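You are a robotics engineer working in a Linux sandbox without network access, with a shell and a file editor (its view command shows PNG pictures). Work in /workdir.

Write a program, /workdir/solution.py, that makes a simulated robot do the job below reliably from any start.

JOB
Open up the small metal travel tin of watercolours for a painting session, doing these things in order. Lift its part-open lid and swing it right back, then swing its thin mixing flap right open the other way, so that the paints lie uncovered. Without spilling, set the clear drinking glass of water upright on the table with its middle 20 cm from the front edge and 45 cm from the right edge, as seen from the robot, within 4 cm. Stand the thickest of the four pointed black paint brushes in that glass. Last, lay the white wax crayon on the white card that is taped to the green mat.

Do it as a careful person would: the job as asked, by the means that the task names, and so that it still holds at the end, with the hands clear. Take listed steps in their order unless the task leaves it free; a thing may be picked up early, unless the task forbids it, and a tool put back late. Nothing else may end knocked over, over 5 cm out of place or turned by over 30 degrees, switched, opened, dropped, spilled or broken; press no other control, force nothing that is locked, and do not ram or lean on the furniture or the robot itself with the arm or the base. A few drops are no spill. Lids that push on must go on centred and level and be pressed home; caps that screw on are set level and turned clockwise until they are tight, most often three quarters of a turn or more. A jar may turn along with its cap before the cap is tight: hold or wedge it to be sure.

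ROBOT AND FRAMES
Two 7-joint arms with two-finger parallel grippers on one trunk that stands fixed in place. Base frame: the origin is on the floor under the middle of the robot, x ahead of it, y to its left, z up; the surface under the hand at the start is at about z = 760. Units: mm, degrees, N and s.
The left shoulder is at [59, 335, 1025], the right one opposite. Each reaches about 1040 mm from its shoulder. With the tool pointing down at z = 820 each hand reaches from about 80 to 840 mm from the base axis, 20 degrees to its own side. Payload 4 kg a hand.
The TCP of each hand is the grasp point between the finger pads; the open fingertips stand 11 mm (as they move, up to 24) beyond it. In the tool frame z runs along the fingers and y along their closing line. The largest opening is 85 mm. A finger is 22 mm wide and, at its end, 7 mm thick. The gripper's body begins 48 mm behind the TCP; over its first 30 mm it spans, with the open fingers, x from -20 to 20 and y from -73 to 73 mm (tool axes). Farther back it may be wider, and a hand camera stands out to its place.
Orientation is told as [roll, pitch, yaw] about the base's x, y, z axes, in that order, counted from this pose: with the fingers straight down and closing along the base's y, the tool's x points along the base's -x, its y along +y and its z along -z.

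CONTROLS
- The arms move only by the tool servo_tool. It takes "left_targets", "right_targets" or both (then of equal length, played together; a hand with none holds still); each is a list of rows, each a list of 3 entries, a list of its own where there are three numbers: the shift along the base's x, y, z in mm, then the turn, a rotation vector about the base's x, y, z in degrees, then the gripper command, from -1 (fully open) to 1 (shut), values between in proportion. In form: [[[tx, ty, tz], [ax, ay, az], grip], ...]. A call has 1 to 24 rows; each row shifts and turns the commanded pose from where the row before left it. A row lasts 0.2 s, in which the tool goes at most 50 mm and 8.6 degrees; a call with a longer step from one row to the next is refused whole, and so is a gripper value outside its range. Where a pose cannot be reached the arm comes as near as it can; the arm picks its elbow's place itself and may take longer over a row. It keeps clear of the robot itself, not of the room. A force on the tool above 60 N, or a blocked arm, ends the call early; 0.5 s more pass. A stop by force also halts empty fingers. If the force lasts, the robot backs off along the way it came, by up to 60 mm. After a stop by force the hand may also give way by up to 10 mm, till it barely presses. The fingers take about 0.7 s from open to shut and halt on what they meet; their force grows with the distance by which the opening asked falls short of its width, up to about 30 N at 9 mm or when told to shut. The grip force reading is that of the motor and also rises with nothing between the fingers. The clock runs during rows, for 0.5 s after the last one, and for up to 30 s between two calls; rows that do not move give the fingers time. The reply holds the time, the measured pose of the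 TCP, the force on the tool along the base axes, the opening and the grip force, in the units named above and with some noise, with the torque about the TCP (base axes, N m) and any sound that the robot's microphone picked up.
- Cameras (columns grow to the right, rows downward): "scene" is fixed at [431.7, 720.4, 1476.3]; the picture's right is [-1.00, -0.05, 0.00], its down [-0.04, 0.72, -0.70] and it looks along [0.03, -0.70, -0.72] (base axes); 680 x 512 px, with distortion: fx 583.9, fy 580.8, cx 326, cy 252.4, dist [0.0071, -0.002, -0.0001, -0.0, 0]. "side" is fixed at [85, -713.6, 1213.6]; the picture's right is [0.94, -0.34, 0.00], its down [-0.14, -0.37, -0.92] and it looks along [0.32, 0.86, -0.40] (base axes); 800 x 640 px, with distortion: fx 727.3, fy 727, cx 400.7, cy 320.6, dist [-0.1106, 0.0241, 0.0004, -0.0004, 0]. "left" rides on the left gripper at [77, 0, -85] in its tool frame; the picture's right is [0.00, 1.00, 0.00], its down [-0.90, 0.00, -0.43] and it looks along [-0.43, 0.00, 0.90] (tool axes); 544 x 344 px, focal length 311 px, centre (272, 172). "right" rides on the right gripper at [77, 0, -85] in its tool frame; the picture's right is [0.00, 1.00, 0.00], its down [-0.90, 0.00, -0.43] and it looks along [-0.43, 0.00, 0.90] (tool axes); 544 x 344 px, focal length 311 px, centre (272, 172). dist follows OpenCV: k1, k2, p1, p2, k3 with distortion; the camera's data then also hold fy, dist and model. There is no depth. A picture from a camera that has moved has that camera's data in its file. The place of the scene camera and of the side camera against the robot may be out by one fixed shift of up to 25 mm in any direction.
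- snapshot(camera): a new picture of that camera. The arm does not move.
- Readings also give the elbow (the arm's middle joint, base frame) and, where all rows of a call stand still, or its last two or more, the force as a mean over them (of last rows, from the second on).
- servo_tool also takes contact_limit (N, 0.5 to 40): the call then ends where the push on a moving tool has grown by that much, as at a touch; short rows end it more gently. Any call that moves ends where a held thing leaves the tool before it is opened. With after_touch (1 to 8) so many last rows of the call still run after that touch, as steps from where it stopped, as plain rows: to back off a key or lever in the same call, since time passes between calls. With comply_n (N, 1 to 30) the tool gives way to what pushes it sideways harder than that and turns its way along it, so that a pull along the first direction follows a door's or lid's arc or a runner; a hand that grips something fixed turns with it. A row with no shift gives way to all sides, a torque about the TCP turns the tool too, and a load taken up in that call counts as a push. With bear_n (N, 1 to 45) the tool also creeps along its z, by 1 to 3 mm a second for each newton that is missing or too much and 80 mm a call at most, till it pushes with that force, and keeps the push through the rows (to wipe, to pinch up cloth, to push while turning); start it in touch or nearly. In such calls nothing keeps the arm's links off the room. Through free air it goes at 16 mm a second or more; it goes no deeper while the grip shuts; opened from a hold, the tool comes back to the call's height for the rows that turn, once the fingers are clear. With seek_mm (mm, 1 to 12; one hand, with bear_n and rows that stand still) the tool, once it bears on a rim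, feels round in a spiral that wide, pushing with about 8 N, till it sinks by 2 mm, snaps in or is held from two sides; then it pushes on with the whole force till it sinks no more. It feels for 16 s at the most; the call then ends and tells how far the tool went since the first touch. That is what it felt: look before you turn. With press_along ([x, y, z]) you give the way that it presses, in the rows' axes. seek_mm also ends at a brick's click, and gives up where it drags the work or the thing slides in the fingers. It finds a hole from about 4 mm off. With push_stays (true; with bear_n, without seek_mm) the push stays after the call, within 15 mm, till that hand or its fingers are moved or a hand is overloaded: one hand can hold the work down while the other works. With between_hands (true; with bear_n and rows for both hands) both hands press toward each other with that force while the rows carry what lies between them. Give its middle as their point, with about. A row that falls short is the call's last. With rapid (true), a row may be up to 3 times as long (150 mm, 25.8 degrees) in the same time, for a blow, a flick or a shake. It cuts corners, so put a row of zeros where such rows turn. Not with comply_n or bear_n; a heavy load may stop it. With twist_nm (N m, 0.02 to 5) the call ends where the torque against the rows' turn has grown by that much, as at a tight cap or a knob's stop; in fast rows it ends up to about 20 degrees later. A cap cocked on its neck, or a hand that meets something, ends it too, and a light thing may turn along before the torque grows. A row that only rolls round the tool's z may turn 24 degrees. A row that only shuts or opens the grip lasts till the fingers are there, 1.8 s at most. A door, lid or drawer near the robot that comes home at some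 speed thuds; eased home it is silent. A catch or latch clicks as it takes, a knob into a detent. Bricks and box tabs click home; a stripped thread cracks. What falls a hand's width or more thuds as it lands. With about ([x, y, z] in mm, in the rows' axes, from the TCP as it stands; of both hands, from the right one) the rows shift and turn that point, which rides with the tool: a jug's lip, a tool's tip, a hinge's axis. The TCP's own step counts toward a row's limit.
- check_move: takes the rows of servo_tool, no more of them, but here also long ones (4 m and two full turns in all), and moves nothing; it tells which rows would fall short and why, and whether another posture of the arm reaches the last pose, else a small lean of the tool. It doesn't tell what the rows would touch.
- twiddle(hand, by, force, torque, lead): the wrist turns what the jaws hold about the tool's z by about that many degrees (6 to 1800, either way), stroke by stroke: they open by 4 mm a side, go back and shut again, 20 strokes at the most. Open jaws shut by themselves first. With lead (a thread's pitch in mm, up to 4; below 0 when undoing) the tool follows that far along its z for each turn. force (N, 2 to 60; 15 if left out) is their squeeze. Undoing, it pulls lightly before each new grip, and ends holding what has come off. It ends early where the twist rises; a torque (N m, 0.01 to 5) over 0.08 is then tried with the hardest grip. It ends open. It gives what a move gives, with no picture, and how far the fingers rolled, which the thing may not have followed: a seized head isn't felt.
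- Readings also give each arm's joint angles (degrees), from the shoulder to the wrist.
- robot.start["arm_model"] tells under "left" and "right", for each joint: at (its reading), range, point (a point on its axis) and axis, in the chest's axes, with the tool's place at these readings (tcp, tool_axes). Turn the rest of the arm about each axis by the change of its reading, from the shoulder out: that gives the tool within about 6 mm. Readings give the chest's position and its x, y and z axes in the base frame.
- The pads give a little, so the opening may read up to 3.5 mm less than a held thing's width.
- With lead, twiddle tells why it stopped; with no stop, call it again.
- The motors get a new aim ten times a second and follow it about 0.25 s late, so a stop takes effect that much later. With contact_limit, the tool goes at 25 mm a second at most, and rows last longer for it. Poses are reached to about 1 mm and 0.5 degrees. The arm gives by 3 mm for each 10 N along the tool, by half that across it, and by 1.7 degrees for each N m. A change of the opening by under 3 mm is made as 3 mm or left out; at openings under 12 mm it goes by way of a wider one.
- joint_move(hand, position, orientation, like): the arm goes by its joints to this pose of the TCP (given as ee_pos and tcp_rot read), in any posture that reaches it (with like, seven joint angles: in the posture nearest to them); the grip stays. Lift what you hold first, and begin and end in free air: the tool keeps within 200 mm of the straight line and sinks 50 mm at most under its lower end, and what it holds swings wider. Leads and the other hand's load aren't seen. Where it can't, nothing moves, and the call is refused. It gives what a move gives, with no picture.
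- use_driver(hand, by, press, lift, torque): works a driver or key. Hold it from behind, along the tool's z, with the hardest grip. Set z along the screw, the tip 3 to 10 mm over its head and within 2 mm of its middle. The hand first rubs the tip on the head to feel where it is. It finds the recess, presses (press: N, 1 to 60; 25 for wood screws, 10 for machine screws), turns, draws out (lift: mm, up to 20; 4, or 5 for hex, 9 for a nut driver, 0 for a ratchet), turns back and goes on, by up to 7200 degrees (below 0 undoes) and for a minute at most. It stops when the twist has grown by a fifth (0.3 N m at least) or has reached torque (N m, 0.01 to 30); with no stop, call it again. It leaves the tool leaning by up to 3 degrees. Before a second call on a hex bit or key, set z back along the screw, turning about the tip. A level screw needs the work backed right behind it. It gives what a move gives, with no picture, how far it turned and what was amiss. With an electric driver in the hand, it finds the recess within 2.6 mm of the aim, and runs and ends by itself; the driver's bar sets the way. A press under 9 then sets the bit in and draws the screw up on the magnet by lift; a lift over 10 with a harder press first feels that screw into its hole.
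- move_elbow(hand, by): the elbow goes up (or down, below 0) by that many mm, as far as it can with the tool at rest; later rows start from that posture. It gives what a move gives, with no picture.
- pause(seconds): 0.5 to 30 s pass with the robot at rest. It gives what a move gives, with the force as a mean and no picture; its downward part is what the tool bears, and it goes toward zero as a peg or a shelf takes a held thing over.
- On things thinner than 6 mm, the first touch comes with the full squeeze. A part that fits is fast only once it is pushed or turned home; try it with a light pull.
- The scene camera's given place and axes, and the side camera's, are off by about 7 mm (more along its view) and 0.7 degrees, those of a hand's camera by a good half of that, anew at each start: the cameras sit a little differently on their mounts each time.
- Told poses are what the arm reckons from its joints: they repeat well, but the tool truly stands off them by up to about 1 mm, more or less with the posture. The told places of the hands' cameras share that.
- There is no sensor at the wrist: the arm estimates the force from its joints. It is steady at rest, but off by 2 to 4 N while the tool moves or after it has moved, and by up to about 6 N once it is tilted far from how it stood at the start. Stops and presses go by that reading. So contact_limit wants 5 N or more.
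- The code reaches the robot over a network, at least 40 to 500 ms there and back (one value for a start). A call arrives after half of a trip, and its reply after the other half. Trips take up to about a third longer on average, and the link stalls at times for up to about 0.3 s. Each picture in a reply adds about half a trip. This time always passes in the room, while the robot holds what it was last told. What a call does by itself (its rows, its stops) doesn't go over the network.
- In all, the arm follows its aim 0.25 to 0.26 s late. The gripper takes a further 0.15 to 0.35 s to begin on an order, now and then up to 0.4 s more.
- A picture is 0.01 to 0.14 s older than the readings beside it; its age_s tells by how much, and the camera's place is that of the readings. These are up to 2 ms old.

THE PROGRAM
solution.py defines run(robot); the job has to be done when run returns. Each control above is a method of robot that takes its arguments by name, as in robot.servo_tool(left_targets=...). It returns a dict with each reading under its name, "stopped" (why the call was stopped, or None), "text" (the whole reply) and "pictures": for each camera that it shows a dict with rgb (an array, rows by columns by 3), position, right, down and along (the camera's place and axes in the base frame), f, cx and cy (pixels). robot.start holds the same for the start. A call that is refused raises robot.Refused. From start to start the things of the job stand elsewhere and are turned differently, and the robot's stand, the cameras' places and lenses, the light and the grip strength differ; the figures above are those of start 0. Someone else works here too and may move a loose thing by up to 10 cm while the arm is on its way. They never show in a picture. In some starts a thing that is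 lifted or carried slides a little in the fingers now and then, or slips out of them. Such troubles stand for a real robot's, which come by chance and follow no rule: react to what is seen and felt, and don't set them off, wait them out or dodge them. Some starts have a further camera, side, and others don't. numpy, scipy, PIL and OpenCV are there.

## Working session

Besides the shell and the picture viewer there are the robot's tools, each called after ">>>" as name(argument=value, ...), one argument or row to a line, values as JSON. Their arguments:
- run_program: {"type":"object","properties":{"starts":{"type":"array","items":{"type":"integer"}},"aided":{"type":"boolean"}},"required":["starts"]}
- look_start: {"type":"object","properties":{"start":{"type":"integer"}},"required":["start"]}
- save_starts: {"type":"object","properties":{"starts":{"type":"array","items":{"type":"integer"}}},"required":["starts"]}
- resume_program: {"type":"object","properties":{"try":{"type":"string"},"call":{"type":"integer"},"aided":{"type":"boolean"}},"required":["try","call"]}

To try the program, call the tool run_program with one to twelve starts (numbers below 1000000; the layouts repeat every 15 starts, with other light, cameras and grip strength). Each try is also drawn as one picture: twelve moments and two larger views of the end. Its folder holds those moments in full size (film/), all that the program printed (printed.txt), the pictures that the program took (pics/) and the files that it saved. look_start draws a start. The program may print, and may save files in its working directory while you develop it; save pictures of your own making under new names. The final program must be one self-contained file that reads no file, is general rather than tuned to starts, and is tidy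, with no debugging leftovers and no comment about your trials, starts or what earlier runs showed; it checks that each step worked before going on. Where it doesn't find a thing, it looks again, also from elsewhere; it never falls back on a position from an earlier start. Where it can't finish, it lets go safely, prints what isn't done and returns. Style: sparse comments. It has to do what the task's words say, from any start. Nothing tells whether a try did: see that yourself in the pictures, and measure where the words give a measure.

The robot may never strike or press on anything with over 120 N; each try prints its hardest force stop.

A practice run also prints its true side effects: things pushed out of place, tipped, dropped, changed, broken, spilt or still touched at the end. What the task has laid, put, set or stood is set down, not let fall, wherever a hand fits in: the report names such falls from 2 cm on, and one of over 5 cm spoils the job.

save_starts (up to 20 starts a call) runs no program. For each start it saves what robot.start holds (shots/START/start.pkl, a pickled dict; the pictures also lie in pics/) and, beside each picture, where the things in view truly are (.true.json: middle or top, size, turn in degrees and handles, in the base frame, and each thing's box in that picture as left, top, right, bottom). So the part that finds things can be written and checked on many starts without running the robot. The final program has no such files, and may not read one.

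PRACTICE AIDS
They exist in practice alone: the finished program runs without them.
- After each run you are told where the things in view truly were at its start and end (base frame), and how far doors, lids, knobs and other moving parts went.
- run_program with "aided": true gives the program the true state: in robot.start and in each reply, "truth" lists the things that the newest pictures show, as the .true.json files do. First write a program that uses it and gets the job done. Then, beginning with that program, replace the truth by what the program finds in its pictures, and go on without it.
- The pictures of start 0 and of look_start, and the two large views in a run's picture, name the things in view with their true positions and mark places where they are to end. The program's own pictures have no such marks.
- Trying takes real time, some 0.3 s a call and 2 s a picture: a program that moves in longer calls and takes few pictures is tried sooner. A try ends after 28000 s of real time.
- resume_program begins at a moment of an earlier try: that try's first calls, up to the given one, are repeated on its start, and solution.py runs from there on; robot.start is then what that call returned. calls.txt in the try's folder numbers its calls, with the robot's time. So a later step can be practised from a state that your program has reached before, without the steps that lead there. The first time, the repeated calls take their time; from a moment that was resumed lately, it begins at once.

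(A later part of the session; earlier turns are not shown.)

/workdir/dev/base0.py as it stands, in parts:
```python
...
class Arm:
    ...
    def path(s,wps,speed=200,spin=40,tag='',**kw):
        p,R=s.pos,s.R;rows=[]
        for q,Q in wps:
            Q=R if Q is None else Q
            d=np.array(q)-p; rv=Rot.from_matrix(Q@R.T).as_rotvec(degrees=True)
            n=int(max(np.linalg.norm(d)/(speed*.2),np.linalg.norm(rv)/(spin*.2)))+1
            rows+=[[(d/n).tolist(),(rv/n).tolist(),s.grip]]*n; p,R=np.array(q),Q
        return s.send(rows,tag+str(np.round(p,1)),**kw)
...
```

>>> run_program(
  starts=[1,4,5,6,8,9,10,12,13,14],
  aided=true,
)

```text
start 1: the program ran to its end; ended at 144 s after 101 calls; force stops 0; side effects: none; picture: runs/007_start1/film.png
truly, at the start (base frame, mm): watercolour tin lid middle [761.0, 61.0, 809.0], turned to 70.0 degrees (shut 0.0, open 180.0); mixing flap middle [699.0, 73.0, 804.0], turned to 85.0 degrees (shut 0.0, open 180.0); brush glass middle [571.0, -16.0, 806.0], turned 78.0 degrees; front of the craft table top [455.0, 250.0, 760.0], turned -90.0 degrees; thick paint brush middle [555.0, 217.0, 766.0], turned -104.0 degrees; brush glass top [571.0, -16.0, 772.0], turned 78.0 degrees; white wax crayon middle [418.0, 159.0, 764.0], turned -9.0 degrees; watercolour card middle [797.0, 296.0, 764.0], turned -76.0 degrees; roll of paper tape middle [645.0, -260.0, 766.0], turned -90.0 degrees; colour swatch card middle [430.0, -350.0, 760.0], turned -90.0 degrees; brown paint pan middle [705.0, 23.0, 766.0], turned -101.0 degrees; bottom-edge tape strip middle [729.0, 280.0, 764.0], turned -76.0 degrees; dark indigo paint pan middle [708.0, 39.0, 766.0], turned -101.0 degrees; heat tool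 switch middle [769.0, -353.0, 815.0], slid to 0.0 (shut 0.0, open 12.0); dark green paint pan middle [740.0, 18.0, 766.0], turned -101.0 degrees; pink paint pan middle [711.0, 55.0, 766.0], turned -101.0 degrees
truly, at the end (base frame, mm): watercolour tin lid middle [799.0, 53.0, 764.0], turned to 180.0 degrees (shut 0.0, open 180.0); mixing flap middle [668.0, 79.0, 771.0], turned to 180.0 degrees (shut 0.0, open 180.0); brush glass middle [520.0, -50.0, 806.0], turned 78.0 degrees; front of the craft table top [455.0, 250.0, 760.0], turned -90.0 degrees; thick paint brush middle [501.0, -82.0, 862.0], turned 59.0 degrees; brush glass top [520.0, -50.0, 772.0], turned 78.0 degrees; white wax crayon middle [782.0, 296.0, 768.0], turned -76.0 degrees; watercolour card middle [797.0, 296.0, 764.0], turned -76.0 degrees; bottom-edge tape strip middle [729.0, 280.0, 764.0], turned -76.0 degrees; large craft mat middle [793.0, 287.0, 761.0], turned -88.0 degrees; small craft mat middle [799.0, 296.0, 762.0], turned -76.0 degrees; left-edge tape strip middle [786.0, 349.0, 764.0], turned -167.0 degrees; right-edge tape strip middle [811.0, 243.0, 764.0], turned -166.0 degrees; top-edge tape strip middle [864.0, 312.0, 764.0], turned -76.0 degrees; thin paint brush middle [742.0, 465.0, 764.0], turned 7.0 degrees; crimson paint pan middle [723.0, 117.0, 766.0], turned -101.0 degrees
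truly, parts that move: watercolour tin lid turns from 0 (shut) to 180 (open) degrees: 70 at the start, 70 to 180 on the way, 180 at the end; mixing flap turns from 0 (shut) to 180 (open) degrees: 85 at the start, 85 to 180 on the way, 180 at the end; heat tool switch slides from 0 (shut) to 12 (open) mm: 0 at the start, 0 to 0 on the way, 0 at the end; pan clip slides from 0 (shut) to 1 (open) mm: -0.1 at the start, -0.1 to -0.1 on the way, -0.1 at the end

start 4: the program ran to its end; ended at 144 s after 101 calls; force stops 0; side effects: none; picture: runs/007_start4/film.png
truly, at the start (base frame, mm): watercolour tin lid middle [761.0, 11.0, 809.0], turned to 70.0 degrees (shut 0.0, open 180.0); mixing flap middle [699.0, 23.0, 804.0], turned to 85.0 degrees (shut 0.0, open 180.0); brush glass middle [552.0, -455.0, 806.0], turned -23.0 degrees; front of the craft table top [455.0, 200.0, 760.0], turned -90.0 degrees; thick paint brush middle [415.0, -140.0, 766.0], turned -86.0 degrees; brush glass top [552.0, -455.0, 772.0], turned -23.0 degrees; white wax crayon middle [346.0, 308.0, 764.0], turned -111.0 degrees; watercolour card middle [797.0, 246.0, 764.0], turned -76.0 degrees; colour swatch card middle [430.0, -400.0, 760.0], turned -90.0 degrees; roll of paper tape middle [645.0, -310.0, 766.0], turned -90.0 degrees; heat tool switch middle [769.0, -403.0, 815.0], slid to 0.0 (shut 0.0, open 12.0); craft heat tool middle [750.0, -400.0, 786.0], turned 170.0 degrees; brown paint pan middle [705.0, -27.0, 766.0], turned -101.0 degrees
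truly, at the end (base frame, mm): watercolour tin lid middle [799.0, 3.0, 764.0], turned to 180.0 degrees (shut 0.0, open 180.0); mixing flap middle [668.0, 29.0, 771.0], turned to 180.0 degrees (shut 0.0, open 180.0); brush glass middle [520.0, -100.0, 806.0], turned -23.0 degrees; front of the craft table top [455.0, 200.0, 760.0], turned -90.0 degrees; thick paint brush middle [553.0, -115.0, 862.0], turned 155.0 degrees; brush glass top [520.0, -100.0, 772.0], turned -23.0 degrees; white wax crayon middle [782.0, 245.0, 768.0], turned 104.0 degrees; watercolour card middle [797.0, 246.0, 764.0], turned -76.0 degrees; bottom-edge tape strip middle [730.0, 230.0, 764.0], turned -76.0 degrees; large craft mat middle [793.0, 237.0, 761.0], turned -88.0 degrees; small craft mat middle [799.0, 246.0, 762.0], turned -76.0 degrees; left-edge tape strip middle [786.0, 299.0, 764.0], turned -167.0 degrees; right-edge tape strip middle [811.0, 193.0, 764.0], turned -166.0 degrees; top-edge tape strip middle [865.0, 262.0, 764.0], turned -76.0 degrees; thin paint brush middle [742.0, 415.0, 764.0], turned 7.0 degrees; crimson paint pan middle [723.0, 67.0, 766.0], turned -101.0 degrees
truly, parts that move: watercolour tin lid turns from 0 (shut) to 180 (open) degrees: 70 at the start, 70 to 180 on the way, 180 at the end; mixing flap turns from 0 (shut) to 180 (open) degrees: 85 at the start, 85 to 180 on the way, 180 at the end; heat tool switch slides from 0 (shut) to 12 (open) mm: 0 at the start, 0 to 0 on the way, 0 at the end

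start 5: the program ran to its end; ended at 123 s after 100 calls; force stops 0; side effects: none; picture: runs/007_start5/film.png
truly, at the start (base frame, mm): watercolour tin lid middle [761.0, -39.0, 809.0], turned to 70.0 degrees (shut 0.0, open 180.0); mixing flap middle [699.0, -27.0, 804.0], turned to 85.0 degrees (shut 0.0, open 180.0); brush glass middle [531.0, -209.0, 806.0], turned -5.0 degrees; front of the craft table top [455.0, 150.0, 760.0], turned -90.0 degrees; thick paint brush middle [376.0, -151.0, 766.0], turned 116.0 degrees; brush glass top [531.0, -209.0, 772.0], turned -5.0 degrees; white wax crayon middle [580.0, 58.0, 764.0], turned -150.0 degrees; watercolour card middle [797.0, 196.0, 764.0], turned -76.0 degrees; bottom-edge tape strip middle [729.0, 180.0, 764.0], turned -76.0 degrees; roll of paper tape middle [645.0, -360.0, 766.0], turned -90.0 degrees; colour swatch card middle [430.0, -450.0, 760.0], turned -90.0 degrees; crimson paint pan middle [723.0, 17.0, 766.0], turned -101.0 degrees; dark violet paint pan middle [719.0, -4.0, 766.0], turned -101.0 degrees; orange pan of yellow paint middle [715.0, -23.0, 766.0], turned -101.0 degrees; large craft mat middle [793.0, 187.0, 761.0], turned -88.0 degrees; left-edge tape strip middle [786.0, 249.0, 764.0], turned -167.0 degrees
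truly, at the end (base frame, mm): watercolour tin lid middle [799.0, -47.0, 764.0], turned to 180.0 degrees (shut 0.0, open 180.0); mixing flap middle [668.0, -21.0, 771.0], turned to 180.0 degrees (shut 0.0, open 180.0); brush glass middle [520.0, -150.0, 806.0], turned -5.0 degrees; front of the craft table top [455.0, 150.0, 760.0], turned -90.0 degrees; thick paint brush middle [553.0, -166.0, 862.0], turned 154.0 degrees; brush glass top [520.0, -150.0, 772.0], turned -5.0 degrees; white wax crayon middle [780.0, 194.0, 768.0], turned 107.0 degrees; watercolour card middle [796.0, 196.0, 764.0], turned -76.0 degrees; bottom-edge tape strip middle [729.0, 180.0, 764.0], turned -76.0 degrees; large craft mat middle [793.0, 187.0, 761.0], turned -88.0 degrees; small craft mat middle [798.0, 195.0, 762.0], turned -76.0 degrees; left-edge tape strip middle [785.0, 249.0, 764.0], turned -167.0 degrees; right-edge tape strip middle [810.0, 143.0, 764.0], turned -166.0 degrees; top-edge tape strip middle [864.0, 212.0, 764.0], turned -76.0 degrees; thin paint brush middle [742.0, 365.0, 764.0], turned 7.0 degrees; crimson paint pan middle [723.0, 17.0, 766.0], turned -101.0 degrees
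truly, parts that move: watercolour tin lid turns from 0 (shut) to 180 (open) degrees: 70 at the start, 70 to 180 on the way, 180 at the end; mixing flap turns from 0 (shut) to 180 (open) degrees: 85 at the start, 85 to 180 on the way, 180 at the end; pan clip slides from 0 (shut) to 1 (open) mm: -0.1 at the start, -0.1 to -0.1 on the way, -0.1 at the end

start 6: the program ran to its end; ended at 126 s after 101 calls; force stops 0; side effects: none; picture: runs/007_start6/film.png
truly, at the start (base frame, mm): watercolour tin lid middle [661.0, 11.0, 809.0], turned to 70.0 degrees (shut 0.0, open 180.0); mixing flap middle [599.0, 23.0, 804.0], turned to 85.0 degrees (shut 0.0, open 180.0); brush glass middle [374.0, -257.0, 806.0], turned -16.0 degrees; front of the craft table top [355.0, 200.0, 760.0], turned -90.0 degrees; thick paint brush middle [324.0, 50.0, 766.0], turned -51.0 degrees; brush glass top [374.0, -257.0, 772.0], turned -16.0 degrees; white wax crayon middle [381.0, 369.0, 764.0], turned 0.0 degrees; watercolour card middle [697.0, 246.0, 764.0], turned -76.0 degrees; roll of paper tape middle [545.0, -310.0, 766.0], turned -90.0 degrees; bottom-edge tape strip middle [629.0, 230.0, 764.0], turned -76.0 degrees; craft heat tool middle [650.0, -400.0, 786.0], turned 170.0 degrees; brown paint pan middle [605.0, -27.0, 766.0], turned -101.0 degrees; dark green paint pan middle [640.0, -32.0, 766.0], turned -101.0 degrees; dark indigo paint pan middle [608.0, -11.0, 766.0], turned -101.0 degrees; colour swatch card middle [330.0, -400.0, 760.0], turned -90.0 degrees; crimson paint pan middle [623.0, 67.0, 766.0], turned -101.0 degrees
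truly, at the end (base frame, mm): watercolour tin lid middle [699.0, 3.0, 764.0], turned to 180.0 degrees (shut 0.0, open 180.0); mixing flap middle [568.0, 29.0, 771.0], turned to 180.0 degrees (shut 0.0, open 180.0); brush glass middle [420.0, -100.0, 806.0], turned -16.0 degrees; front of the craft table top [355.0, 200.0, 760.0], turned -90.0 degrees; thick paint brush middle [454.0, -115.0, 862.0], turned 154.0 degrees; brush glass top [420.0, -100.0, 772.0], turned -16.0 degrees; white wax crayon middle [683.0, 246.0, 768.0], turned 14.0 degrees; watercolour card middle [697.0, 246.0, 764.0], turned -76.0 degrees; bottom-edge tape strip middle [629.0, 230.0, 764.0], turned -76.0 degrees; large craft mat middle [693.0, 237.0, 761.0], turned -88.0 degrees; small craft mat middle [699.0, 246.0, 762.0], turned -76.0 degrees; left-edge tape strip middle [686.0, 299.0, 764.0], turned -167.0 degrees; right-edge tape strip middle [711.0, 193.0, 764.0], turned -166.0 degrees; top-edge tape strip middle [764.0, 262.0, 764.0], turned -76.0 degrees; thin paint brush middle [642.0, 415.0, 764.0], turned 7.0 degrees; crimson paint pan middle [623.0, 67.0, 766.0], turned -101.0 degrees
truly, parts that move: watercolour tin lid turns from 0 (shut) to 180 (open) degrees: 70 at the start, 70 to 180 on the way, 180 at the end; mixing flap turns from 0 (shut) to 180 (open) degrees: 85 at the start, 85 to 180 on the way, 180 at the end; heat tool switch slides from 0 (shut) to 12 (open) mm: 0 at the start, 0 to 0 on the way, 0 at the end

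start 8: the program ran to its end; ended at 124 s after 101 calls; force stops 0; side effects: none; picture: runs/007_start8/film.png
truly, at the start (base frame, mm): watercolour tin lid middle [711.0, 61.0, 809.0], turned to 70.0 degrees (shut 0.0, open 180.0); mixing flap middle [649.0, 73.0, 804.0], turned to 85.0 degrees (shut 0.0, open 180.0); brush glass middle [525.0, -78.0, 806.0], turned -96.0 degrees; front of the craft table top [405.0, 250.0, 760.0], turned -90.0 degrees; thick paint brush middle [395.0, 99.0, 766.0], turned 131.0 degrees; brush glass top [525.0, -78.0, 772.0], turned -96.0 degrees; white wax crayon middle [485.0, 452.0, 764.0], turned 90.0 degrees; watercolour card middle [747.0, 296.0, 764.0], turned -76.0 degrees; bottom-edge tape strip middle [679.0, 280.0, 764.0], turned -76.0 degrees; crimson paint pan middle [673.0, 117.0, 766.0], turned -101.0 degrees; dark violet paint pan middle [669.0, 96.0, 766.0], turned -101.0 degrees; orange pan of yellow paint middle [665.0, 77.0, 766.0], turned -101.0 degrees; pink paint pan middle [661.0, 55.0, 766.0], turned -101.0 degrees; teal paint pan middle [707.0, 109.0, 766.0], turned -101.0 degrees; large craft mat middle [743.0, 287.0, 761.0], turned -88.0 degrees; watercolour tin middle [681.0, 67.0, 766.0], turned -101.0 degrees
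truly, at the end (base frame, mm): watercolour tin lid middle [749.0, 53.0, 764.0], turned to 180.0 degrees (shut 0.0, open 180.0); mixing flap middle [618.0, 79.0, 771.0], turned to 180.0 degrees (shut 0.0, open 180.0); brush glass middle [470.0, -50.0, 806.0], turned -96.0 degrees; front of the craft table top [405.0, 250.0, 760.0], turned -90.0 degrees; thick paint brush middle [451.0, -82.0, 862.0], turned 61.0 degrees; brush glass top [470.0, -50.0, 772.0], turned -96.0 degrees; white wax crayon middle [732.0, 296.0, 768.0], turned 14.0 degrees; watercolour card middle [747.0, 296.0, 764.0], turned -76.0 degrees; bottom-edge tape strip middle [679.0, 280.0, 764.0], turned -76.0 degrees; large craft mat middle [743.0, 287.0, 761.0], turned -88.0 degrees; small craft mat middle [749.0, 296.0, 762.0], turned -76.0 degrees; left-edge tape strip middle [736.0, 349.0, 764.0], turned -167.0 degrees; right-edge tape strip middle [761.0, 243.0, 764.0], turned -166.0 degrees; top-edge tape strip middle [815.0, 312.0, 764.0], turned -76.0 degrees; thin paint brush middle [692.0, 465.0, 764.0], turned 7.0 degrees; crimson paint pan middle [673.0, 117.0, 766.0], turned -101.0 degrees
truly, parts that move: watercolour tin lid turns from 0 (shut) to 180 (open) degrees: 70 at the start, 70 to 180 on the way, 180 at the end; mixing flap turns from 0 (shut) to 180 (open) degrees: 85 at the start, 85 to 180 on the way, 180 at the end; heat tool switch slides from 0 (shut) to 12 (open) mm: 0 at the start, 0 to 0 on the way, 0 at the end

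start 9: the program ran to its end; ended at 167 s after 102 calls; force stops 0; side effects: none; picture: runs/007_start9/film.png
truly, at the start (base frame, mm): watercolour tin lid middle [661.0, 11.0, 809.0], turned to 70.0 degrees (shut 0.0, open 180.0); mixing flap middle [599.0, 23.0, 804.0], turned to 85.0 degrees (shut 0.0, open 180.0); brush glass middle [392.0, -166.0, 806.0], turned -62.0 degrees; front of the craft table top [355.0, 200.0, 760.0], turned -90.0 degrees; thick paint brush middle [462.0, 190.0, 766.0], turned 178.0 degrees; brush glass top [392.0, -166.0, 772.0], turned -62.0 degrees; white wax crayon middle [423.0, 428.0, 764.0], turned 80.0 degrees; watercolour card middle [697.0, 246.0, 764.0], turned -76.0 degrees; bottom-edge tape strip middle [629.0, 230.0, 764.0], turned -76.0 degrees; left-edge tape strip middle [686.0, 299.0, 764.0], turned -166.0 degrees; large craft mat middle [693.0, 237.0, 761.0], turned -88.0 degrees; small craft mat middle [699.0, 246.0, 762.0], turned -76.0 degrees; brown paint pan middle [605.0, -27.0, 766.0], turned -101.0 degrees; crimson paint pan middle [623.0, 67.0, 766.0], turned -101.0 degrees; fine paint brush middle [622.0, 424.0, 763.0], turned 4.0 degrees; dark indigo paint pan middle [608.0, -11.0, 766.0], turned -101.0 degrees
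truly, at the end (base frame, mm): watercolour tin lid middle [699.0, 4.0, 764.0], turned to 180.0 degrees (shut 0.0, open 180.0); mixing flap middle [568.0, 29.0, 771.0], turned to 180.0 degrees (shut 0.0, open 180.0); brush glass middle [420.0, -101.0, 806.0], turned -62.0 degrees; front of the craft table top [355.0, 200.0, 760.0], turned -90.0 degrees; thick paint brush middle [486.0, 193.0, 766.0], turned 179.0 degrees; brush glass top [420.0, -101.0, 772.0], turned -62.0 degrees; white wax crayon middle [588.0, 324.0, 766.0], turned 34.0 degrees; watercolour card middle [699.0, 243.0, 764.0], turned -76.0 degrees; bottom-edge tape strip middle [631.0, 226.0, 764.0], turned -76.0 degrees; large craft mat middle [693.0, 237.0, 761.0], turned -88.0 degrees; small craft mat middle [701.0, 242.0, 762.0], turned -76.0 degrees; left-edge tape strip middle [687.0, 296.0, 764.0], turned -166.0 degrees; right-edge tape strip middle [713.0, 190.0, 764.0], turned -165.0 degrees; top-edge tape strip middle [766.0, 259.0, 764.0], turned -76.0 degrees; thin paint brush middle [642.0, 415.0, 764.0], turned 7.0 degrees; crimson paint pan middle [623.0, 67.0, 766.0], turned -101.0 degrees
truly, parts that move: watercolour tin lid turns from 0 (shut) to 180 (open) degrees: 70 at the start, 70 to 180 on the way, 180 at the end; mixing flap turns from 0 (shut) to 180 (open) degrees: 85 at the start, 85 to 180 on the way, 180 at the end; heat tool switch slides from 0 (shut) to 12 (open) mm: 0 at the start, 0 to 0 on the way, 0 at the end

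start 10: the program ran to its end; ended at 132 s after 101 calls; force stops 0; side effects: none; picture: runs/007_start10/film.png
truly, at the start (base frame, mm): watercolour tin lid middle [661.0, -39.0, 809.0], turned to 70.0 degrees (shut 0.0, open 180.0); mixing flap middle [599.0, -27.0, 804.0], turned to 85.0 degrees (shut 0.0, open 180.0); brush glass middle [456.0, -475.0, 806.0], turned -70.0 degrees; front of the craft table top [355.0, 150.0, 760.0], turned -90.0 degrees; thick paint brush middle [440.0, 139.0, 766.0], turned -5.0 degrees; brush glass top [456.0, -475.0, 772.0], turned -70.0 degrees; white wax crayon middle [291.0, 155.0, 764.0], turned 80.0 degrees; watercolour card middle [697.0, 196.0, 764.0], turned -76.0 degrees; bottom-edge tape strip middle [629.0, 180.0, 764.0], turned -76.0 degrees; crimson paint pan middle [623.0, 17.0, 766.0], turned -101.0 degrees; dark violet paint pan middle [619.0, -4.0, 766.0], turned -101.0 degrees; roll of paper tape middle [545.0, -360.0, 766.0], turned -90.0 degrees; orange pan of yellow paint middle [615.0, -23.0, 766.0], turned -101.0 degrees; pink paint pan middle [611.0, -45.0, 766.0], turned -101.0 degrees; teal paint pan middle [657.0, 9.0, 766.0], turned -101.0 degrees; dark indigo paint pan middle [608.0, -61.0, 766.0], turned -101.0 degrees
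truly, at the end (base frame, mm): watercolour tin lid middle [699.0, -47.0, 764.0], turned to 180.0 degrees (shut 0.0, open 180.0); mixing flap middle [568.0, -21.0, 771.0], turned to 180.0 degrees (shut 0.0, open 180.0); brush glass middle [420.0, -150.0, 806.0], turned -69.0 degrees; front of the craft table top [355.0, 150.0, 760.0], turned -90.0 degrees; thick paint brush middle [402.0, -182.0, 861.0], turned 60.0 degrees; brush glass top [420.0, -150.0, 772.0], turned -69.0 degrees; white wax crayon middle [682.0, 195.0, 768.0], turned 14.0 degrees; watercolour card middle [697.0, 196.0, 764.0], turned -76.0 degrees; bottom-edge tape strip middle [629.0, 180.0, 764.0], turned -76.0 degrees; large craft mat middle [693.0, 187.0, 761.0], turned -88.0 degrees; small craft mat middle [699.0, 196.0, 762.0], turned -76.0 degrees; left-edge tape strip middle [686.0, 249.0, 764.0], turned -167.0 degrees; right-edge tape strip middle [711.0, 143.0, 764.0], turned -166.0 degrees; top-edge tape strip middle [764.0, 212.0, 764.0], turned -76.0 degrees; thin paint brush middle [642.0, 365.0, 764.0], turned 7.0 degrees; crimson paint pan middle [623.0, 17.0, 766.0], turned -101.0 degrees
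truly, parts that move: watercolour tin lid turns from 0 (shut) to 180 (open) degrees: 70 at the start, 70 to 180 on the way, 180 at the end; mixing flap turns from 0 (shut) to 180 (open) degrees: 85 at the start, 85 to 180 on the way, 180 at the end; heat tool switch slides from 0 (shut) to 12 (open) mm: 0 at the start, 0 to 0 on the way, 0 at the end

start 12: the program ran to its end; ended at 145 s after 100 calls; force stops 0; side effects: none; picture: runs/007_start12/film.png
truly, at the start (base frame, mm): watercolour tin lid middle [661.0, 11.0, 809.0], turned to 70.0 degrees (shut 0.0, open 180.0); mixing flap middle [599.0, 23.0, 804.0], turned to 85.0 degrees (shut 0.0, open 180.0); brush glass middle [359.0, -92.0, 806.0], turned -108.0 degrees; front of the craft table top [355.0, 200.0, 760.0], turned -90.0 degrees; thick paint brush middle [340.0, 38.0, 766.0], turned 170.0 degrees; brush glass top [359.0, -92.0, 772.0], turned -108.0 degrees; white wax crayon middle [416.0, 324.0, 764.0], turned -163.0 degrees; watercolour card middle [697.0, 246.0, 764.0], turned -76.0 degrees; roll of paper tape middle [545.0, -310.0, 766.0], turned -90.0 degrees; bottom-edge tape strip middle [629.0, 230.0, 764.0], turned -76.0 degrees; left-edge tape strip middle [686.0, 299.0, 764.0], turned -166.0 degrees; heat tool switch middle [669.0, -403.0, 815.0], slid to 0.0 (shut 0.0, open 12.0); fine paint brush middle [622.0, 424.0, 763.0], turned 4.0 degrees; large craft mat middle [693.0, 237.0, 761.0], turned -88.0 degrees; small craft mat middle [699.0, 246.0, 762.0], turned -76.0 degrees; thin paint brush middle [642.0, 415.0, 764.0], turned 7.0 degrees
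truly, at the end (base frame, mm): watercolour tin lid middle [699.0, 4.0, 764.0], turned to 180.0 degrees (shut 0.0, open 180.0); mixing flap middle [568.0, 29.0, 771.0], turned to 180.0 degrees (shut 0.0, open 180.0); brush glass middle [421.0, -99.0, 806.0], turned -108.0 degrees; front of the craft table top [355.0, 200.0, 760.0], turned -90.0 degrees; thick paint brush middle [454.0, -115.0, 862.0], turned 154.0 degrees; brush glass top [421.0, -99.0, 772.0], turned -108.0 degrees; white wax crayon middle [681.0, 246.0, 768.0], turned -166.0 degrees; watercolour card middle [697.0, 246.0, 764.0], turned -76.0 degrees; bottom-edge tape strip middle [629.0, 230.0, 764.0], turned -76.0 degrees; large craft mat middle [693.0, 237.0, 761.0], turned -88.0 degrees; small craft mat middle [699.0, 246.0, 762.0], turned -76.0 degrees; left-edge tape strip middle [686.0, 299.0, 764.0], turned -166.0 degrees; right-edge tape strip middle [711.0, 193.0, 764.0], turned -166.0 degrees; top-edge tape strip middle [764.0, 262.0, 764.0], turned -76.0 degrees; thin paint brush middle [642.0, 415.0, 764.0], turned 7.0 degrees; fine paint brush middle [622.0, 424.0, 763.0], turned 4.0 degrees
truly, parts that move: watercolour tin lid turns from 0 (shut) to 180 (open) degrees: 70 at the start, 70 to 180 on the way, 180 at the end; mixing flap turns from 0 (shut) to 180 (open) degrees: 85 at the start, 85 to 180 on the way, 180 at the end; heat tool switch slides from 0 (shut) to 12 (open) mm: 0 at the start, 0 to 0 on the way, 0 at the end

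start 13: the program ran to its end; ended at 138 s after 101 calls; force stops 0; side effects: none; picture: runs/007_start13/film.png
truly, at the start (base frame, mm): watercolour tin lid middle [711.0, -39.0, 809.0], turned to 70.0 degrees (shut 0.0, open 180.0); mixing flap middle [649.0, -27.0, 804.0], turned to 85.0 degrees (shut 0.0, open 180.0); brush glass middle [338.0, -225.0, 806.0], turned -1.0 degrees; front of the craft table top [405.0, 150.0, 760.0], turned -90.0 degrees; thick paint brush middle [396.0, -4.0, 766.0], turned -83.0 degrees; brush glass top [338.0, -225.0, 772.0], turned -1.0 degrees; white wax crayon middle [458.0, 178.0, 764.0], turned 113.0 degrees; watercolour card middle [747.0, 196.0, 764.0], turned -76.0 degrees; bottom-edge tape strip middle [679.0, 180.0, 764.0], turned -76.0 degrees; crimson paint pan middle [673.0, 17.0, 766.0], turned -101.0 degrees; dark violet paint pan middle [669.0, -4.0, 766.0], turned -101.0 degrees; orange pan of yellow paint middle [665.0, -23.0, 766.0], turned -101.0 degrees; teal paint pan middle [707.0, 9.0, 766.0], turned -101.0 degrees; large craft mat middle [743.0, 187.0, 761.0], turned -88.0 degrees; pink paint pan middle [661.0, -45.0, 766.0], turned -101.0 degrees; small craft mat middle [749.0, 196.0, 762.0], turned -76.0 degrees
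truly, at the end (base frame, mm): watercolour tin lid middle [749.0, -47.0, 764.0], turned to 180.0 degrees (shut 0.0, open 180.0); mixing flap middle [618.0, -21.0, 771.0], turned to 180.0 degrees (shut 0.0, open 180.0); brush glass middle [471.0, -150.0, 806.0], turned 0.0 degrees; front of the craft table top [405.0, 150.0, 760.0], turned -90.0 degrees; thick paint brush middle [504.0, -166.0, 862.0], turned 156.0 degrees; brush glass top [471.0, -150.0, 772.0], turned 0.0 degrees; white wax crayon middle [732.0, 196.0, 768.0], turned -166.0 degrees; watercolour card middle [747.0, 196.0, 764.0], turned -76.0 degrees; bottom-edge tape strip middle [679.0, 180.0, 764.0], turned -76.0 degrees; large craft mat middle [743.0, 187.0, 761.0], turned -88.0 degrees; small craft mat middle [749.0, 196.0, 762.0], turned -76.0 degrees; left-edge tape strip middle [736.0, 249.0, 764.0], turned -167.0 degrees; right-edge tape strip middle [761.0, 143.0, 764.0], turned -166.0 degrees; top-edge tape strip middle [814.0, 212.0, 764.0], turned -76.0 degrees; thin paint brush middle [692.0, 365.0, 764.0], turned 7.0 degrees; crimson paint pan middle [673.0, 17.0, 766.0], turned -101.0 degrees
truly, parts that move: watercolour tin lid turns from 0 (shut) to 180 (open) degrees: 70 at the start, 70 to 180 on the way, 180 at the end; mixing flap turns from 0 (shut) to 180 (open) degrees: 85 at the start, 85 to 180 on the way, 180 at the end

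start 14: the program ran to its end; ended at 140 s after 101 calls; force stops 0; side effects: none; picture: runs/007_start14/film.png
truly, at the start (base frame, mm): watercolour tin lid middle [711.0, 11.0, 809.0], turned to 70.0 degrees (shut 0.0, open 180.0); mixing flap middle [649.0, 23.0, 804.0], turned to 85.0 degrees (shut 0.0, open 180.0); brush glass middle [511.0, -93.0, 806.0], turned -94.0 degrees; front of the craft table top [405.0, 200.0, 760.0], turned -90.0 degrees; thick paint brush middle [303.0, 79.0, 766.0], turned 98.0 degrees; brush glass top [511.0, -93.0, 772.0], turned -94.0 degrees; white wax crayon middle [463.0, 221.0, 764.0], turned 48.0 degrees; watercolour card middle [747.0, 246.0, 764.0], turned -76.0 degrees; roll of paper tape middle [595.0, -310.0, 766.0], turned -90.0 degrees; bottom-edge tape strip middle [679.0, 230.0, 764.0], turned -76.0 degrees; crimson paint pan middle [673.0, 67.0, 766.0], turned -101.0 degrees; colour swatch card middle [380.0, -400.0, 760.0], turned -90.0 degrees; dark violet paint pan middle [669.0, 46.0, 766.0], turned -101.0 degrees; orange pan of yellow paint middle [665.0, 27.0, 766.0], turned -101.0 degrees; large craft mat middle [743.0, 237.0, 761.0], turned -88.0 degrees; left-edge tape strip middle [736.0, 299.0, 764.0], turned -167.0 degrees
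truly, at the end (base frame, mm): watercolour tin lid middle [749.0, 3.0, 764.0], turned to 180.0 degrees (shut 0.0, open 180.0); mixing flap middle [618.0, 29.0, 771.0], turned to 180.0 degrees (shut 0.0, open 180.0); brush glass middle [472.0, -98.0, 806.0], turned -95.0 degrees; front of the craft table top [405.0, 200.0, 760.0], turned -90.0 degrees; thick paint brush middle [454.0, -130.0, 862.0], turned 60.0 degrees; brush glass top [472.0, -98.0, 772.0], turned -95.0 degrees; white wax crayon middle [732.0, 246.0, 768.0], turned 14.0 degrees; watercolour card middle [747.0, 246.0, 764.0], turned -76.0 degrees; bottom-edge tape strip middle [679.0, 230.0, 764.0], turned -76.0 degrees; large craft mat middle [743.0, 237.0, 761.0], turned -88.0 degrees; small craft mat middle [749.0, 246.0, 762.0], turned -76.0 degrees; left-edge tape strip middle [736.0, 299.0, 764.0], turned -167.0 degrees; right-edge tape strip middle [761.0, 193.0, 764.0], turned -166.0 degrees; top-edge tape strip middle [814.0, 262.0, 764.0], turned -76.0 degrees; thin paint brush middle [692.0, 415.0, 764.0], turned 7.0 degrees; crimson paint pan middle [673.0, 67.0, 766.0], turned -101.0 degrees
truly, parts that move: watercolour tin lid turns from 0 (shut) to 180 (open) degrees: 70 at the start, 70 to 180 on the way, 180 at the end; mixing flap turns from 0 (shut) to 180 (open) degrees: 85 at the start, 85 to 180 on the way, 180 at the end; heat tool switch slides from 0 (shut) to 12 (open) mm: 0 at the start, 0 to 0 on the way, 0 at the end
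```

```bash
cd /workdir; for d in runs/007_*; do echo == $d; grep -E "held thing|blocked|short|robot" $d/log.txt | cut -c1-60,150-260; grep TRUTH $d/log.txt | sed 's/   TRUTH //; s/thick paint brush\|white wax crayon\|brush glass//; s/None//g; s/\.0//g; s/  */ /g' | awk '{k=$0; sub(/^[^ ]* /,"",k); if(k!=p) printf "%s| ", $0; p=k}'; echo; done
```

```text
== runs/007_start1
tin_lid watercolour tin lid [799, 53, 764] 180 | tin_open mixing flap [668, 79, 771] 180 | glass1000 [571, -16, 806] 78 0 | glass_held [572, -17, 806] 78 0 | glass_carry [545, -33, 825] 78 0 | glass_carry [521, -50, 825] 78 0 | glass_set [520, -50, 806] 78 0 | brush1000 [555, 217, 766] -104 0 | brush_held [555, 217, 786] -105 0 | brush_swung [514, -61, 990] 60 1 | brush_over [494, -96, 976] 59 62 | brush_in [501, -85, 867] 59 54 | brush_left [501, -82, 862] 59 53 | crayon1020 [418, 159, 764] -9 0 | crayon_held [418, 158, 795] -9 1 | crayon_over [782, 296, 792] -76 1 | crayon_laid [782, 296, 768] -76 0 | 
== runs/007_start10
tin_lid watercolour tin lid [699, -47, 764] 180 | tin_open mixing flap [568, -21, 771] 180 | glass1000 [456, -475, 806] -70 0 | glass_carry [438, -314, 825] -70 0 | glass_carry [420, -149, 821] -69 0 | glass_set [420, -150, 806] -69 0 | brush1000 [440, 139, 766] -5 0 | brush_held [440, 139, 786] -6 0 | brush_swung [415, -161, 989] 60 0 | brush_over [394, -194, 975] 59 62 | brush_in [401, -183, 866] 60 54 | brush_left [402, -182, 861] 60 52 | crayon1020 [291, 155, 764] 80 0 | crayon_held [291, 155, 794] 80 0 | crayon_over [682, 197, 792] 14 0 | crayon_laid [682, 195, 768] 14 0 | 
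== runs/007_start12
tin_lid watercolour tin lid [699, 4, 764] 180 | tin_open mixing flap [568, 29, 771] 180 | glass1000 [359, -92, 806] -108 0 | glass_carry [390, -95, 826] -108 0 | glass_carry [420, -100, 827] -108 0 | glass_set [421, -99, 806] -108 0 | brush1000 [340, 38, 766] 170 0 | brush_held [340, 38, 786] 170 0 | brush_swung [431, -104, 989] 155 1 | brush_over [468, -121, 975] 155 62 | brush_in [456, -115, 865] 154 54 | brush_left [454, -115, 862] 154 53 | crayon1020 [416, 324, 764] -163 0 | crayon_held [415, 324, 794] -163 1 | crayon_over [681, 246, 792] -166 1 | crayon_laid [681, 246, 768] -166 0 | 
== runs/007_start13
tin_lid watercolour tin lid [749, -47, 764] 180 | tin_open mixing flap [618, -21, 771] 180 | glass1000 [338, -225, 806] -1 0 | glass_held [338, -226, 806] 0 0 | glass_carry [404, -187, 826] 0 0 | glass_carry [470, -150, 826] 0 0 | glass_set [471, -150, 806] 0 0 | brush1000 [396, -4, 766] -83 0 | brush_held [396, -4, 785] -83 0 | brush_swung [482, -157, 989] 155 0 | brush_over [518, -172, 975] 156 62 | brush_in [506, -166, 865] 155 54 | brush_left [504, -166, 862] 156 52 | crayon1020 [458, 178, 764] 113 0 | crayon_held [458, 178, 795] 113 1 | crayon_over [732, 196, 792] -166 2 | crayon_laid [732, 196, 768] -166 0 | 
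== runs/007_start14
tin_lid watercolour tin lid [749, 3, 764] 180 | tin_open mixing flap [618, 29, 771] 180 | glass1000 [511, -93, 806] -94 0 | glass_carry [491, -96, 827] -94 0 | glass_carry [472, -98, 807] -95 1 | glass_set [472, -98, 806] -95 0 | brush1000 [303, 79, 766] 98 0 | brush_held [303, 79, 786] 98 0 | brush_swung [466, -108, 989] 60 0 | brush_over [446, -143, 974] 61 62 | brush_in [452, -132, 865] 61 54 | brush_left [454, -130, 862] 60 53 | crayon1020 [463, 221, 764] 48 0 | crayon_held [462, 221, 794] 48 3 | crayon_over [730, 246, 792] 14 3 | crayon_laid [732, 246, 768] 14 0 | 
== runs/007_start4
tin_lid watercolour tin lid [799, 3, 764] 180 | tin_open mixing flap [668, 29, 771] 180 | glass1000 [552, -455, 806] -23 0 | glass_held [551, -455, 806] -23 0 | glass_carry [537, -278, 825] -23 0 | glass_carry [518, -101, 826] -23 0 | glass_set [520, -100, 806] -23 0 | brush1000 [415, -140, 766] -86 0 | brush_held [415, -140, 786] -86 0 | brush_swung [530, -103, 988] 155 0 | brush_over [568, -122, 974] 155 63 | brush_in [554, -116, 864] 155 54 | brush_left [553, -115, 862] 155 53 | crayon1020 [346, 308, 764] -111 0 | crayon_held [346, 308, 794] -111 0 | crayon_over [782, 244, 792] 104 0 | crayon_laid [782, 245, 768] 104 0 | 
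== runs/007_start5
tin_lid watercolour tin lid [799, -47, 764] 180 | tin_open mixing flap [668, -21, 771] 180 | glass1000 [531, -209, 806] -5 0 | glass_carry [526, -180, 826] -5 0 | glass_carry [520, -150, 826] -5 0 | glass_set [520, -150, 806] -5 0 | brush1000 [376, -151, 766] 116 0 | brush_held [376, -151, 786] 116 0 | brush_swung [531, -155, 989] 155 0 | brush_over [567, -171, 975] 154 62 | brush_in [556, -165, 865] 155 53 | brush_left [553, -166, 862] 154 53 | crayon1020 [580, 58, 764] -150 0 | crayon_held [580, 59, 795] -150 1 | crayon_over [775, 192, 791] 106 1 | crayon_laid [780, 194, 768] 107 0 | 
== runs/007_start6
tin_lid watercolour tin lid [699, 3, 764] 180 | tin_open mixing flap [568, 29, 771] 180 | glass1000 [374, -257, 806] -16 0 | glass_held [373, -257, 806] -16 0 | glass_carry [397, -179, 825] -16 0 | glass_carry [420, -100, 825] -16 0 | glass_set [420, -100, 806] -16 0 | brush1000 [324, 50, 766] -51 0 | brush_held [324, 50, 786] -51 0 | brush_swung [429, -105, 988] 155 1 | brush_over [467, -121, 974] 155 63 | brush_in [455, -115, 864] 154 54 | brush_left [454, -115, 862] 154 53 | crayon1020 [381, 369, 764] 0 0 | crayon_held [381, 369, 794] 0 0 | crayon_over [681, 246, 791] 14 1 | crayon_laid [683, 246, 768] 14 0 | 
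== runs/007_start8
tin_lid watercolour tin lid [749, 53, 764] 180 | tin_open mixing flap [618, 79, 771] 180 | glass1000 [525, -78, 806] -96 0 | glass_carry [496, -65, 826] -96 0 | glass_carry [470, -51, 825] -96 0 | glass_set [470, -50, 806] -96 0 | brush1000 [395, 99, 766] 131 0 | brush_held [396, 99, 786] 131 0 | brush_swung [465, -59, 989] 60 2 | brush_over [444, -97, 973] 60 64 | brush_in [451, -83, 864] 61 54 | brush_left [451, -82, 862] 61 53 | crayon1020 [485, 452, 764] 90 0 | crayon_held [486, 452, 794] 90 1 | crayon_over [731, 295, 793] 14 1 | crayon_laid [732, 296, 768] 14 0 | 
== runs/007_start9
 108.9 left [489.9 189.7 936.3] [490.  189.9 936. ] [0.1, -0 4 (left hand)': 'the held thing left the tool; the commanded pose is now the measured one'}
 158.2 left mv[682. 246. 814.] [652.9 266.4 813.9] [-0.4, -0row 9 (left hand)': 'the held thing left the tool; the commanded pose is now the measured one'}
tin_lid watercolour tin lid [699, 4, 764] 180 | tin_open mixing flap [568, 29, 771] 180 | glass1000 [392, -166, 806] -62 0 | glass_carry [406, -133, 826] -62 0 | glass_carry [420, -101, 826] -62 0 | glass_set [420, -101, 806] -62 0 | brush1000 [462, 190, 766] 178 0 | brush_held [462, 191, 786] 178 0 | brush_swung [486, 193, 766] 179 0 | crayon1020 [423, 428, 764] 80 0 | crayon_held [423, 428, 794] 80 1 | crayon_over [588, 324, 766] 34 120 | 
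```

```bash
cd /workdir; cat > dev/dat.py <<'E'
import pickle,glob,numpy as np,cv2
def runs(pat='runs/00[67]_*'): return sorted(glob.glob(pat),key=lambda d:int(d.split('start')[1]))
def load(d): return pickle.load(open(d+'/data.pkl','rb'))
def sheet(ims,out,cols=3,scale=1.,labels=None):
    ims=[np.ascontiguousarray(np.clip(i,0,255).astype(np.uint8)) for i in ims]
    ims=[cv2.cvtColor(i,cv2.COLOR_GRAY2RGB) if i.ndim==2 else i for i in ims]
    ims=[cv2.resize(i,None,fx=scale,fy=scale,interpolation=cv2.INTER_AREA if scale<1 else cv2.INTER_CUBIC) for i in ims]
    h=max(i.shape[0] for i in ims);w=max(i.shape[1] for i in ims)
    W=np.zeros((h*((len(ims)+cols-1)//cols),w*cols,3),np.uint8)
    for k,i in enumerate(ims):
        if labels: cv2.putText(i,str(labels[k]),(3,12),0,.4,(255,255,0),1)
        W[h*(k//cols):h*(k//cols)+i.shape[0],w*(k%cols):w*(k%cols)+i.shape[1]]=i
    cv2.imwrite(out,W[...,::-1])
E
python3 -c "
import sys;sys.path.insert(0,'dev')
from dat import *
D=load('runs/007_start4')
S=[d for d in D if d['tag'] in ('A','D','tin_hi','tin_lo','tin_lid','tin_open','glass930','glass_held','brush900','brush786','brush_held','brush_over','brush_in','brush_left','brush_top','crayon786','crayon_over','crayon_laid')]
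sheet([d['pic']['rgb'] for d in S],'v/a.png',4,.75,[d['tag']+d['cam'] for d in S])
"
```

```text
(no output)
```

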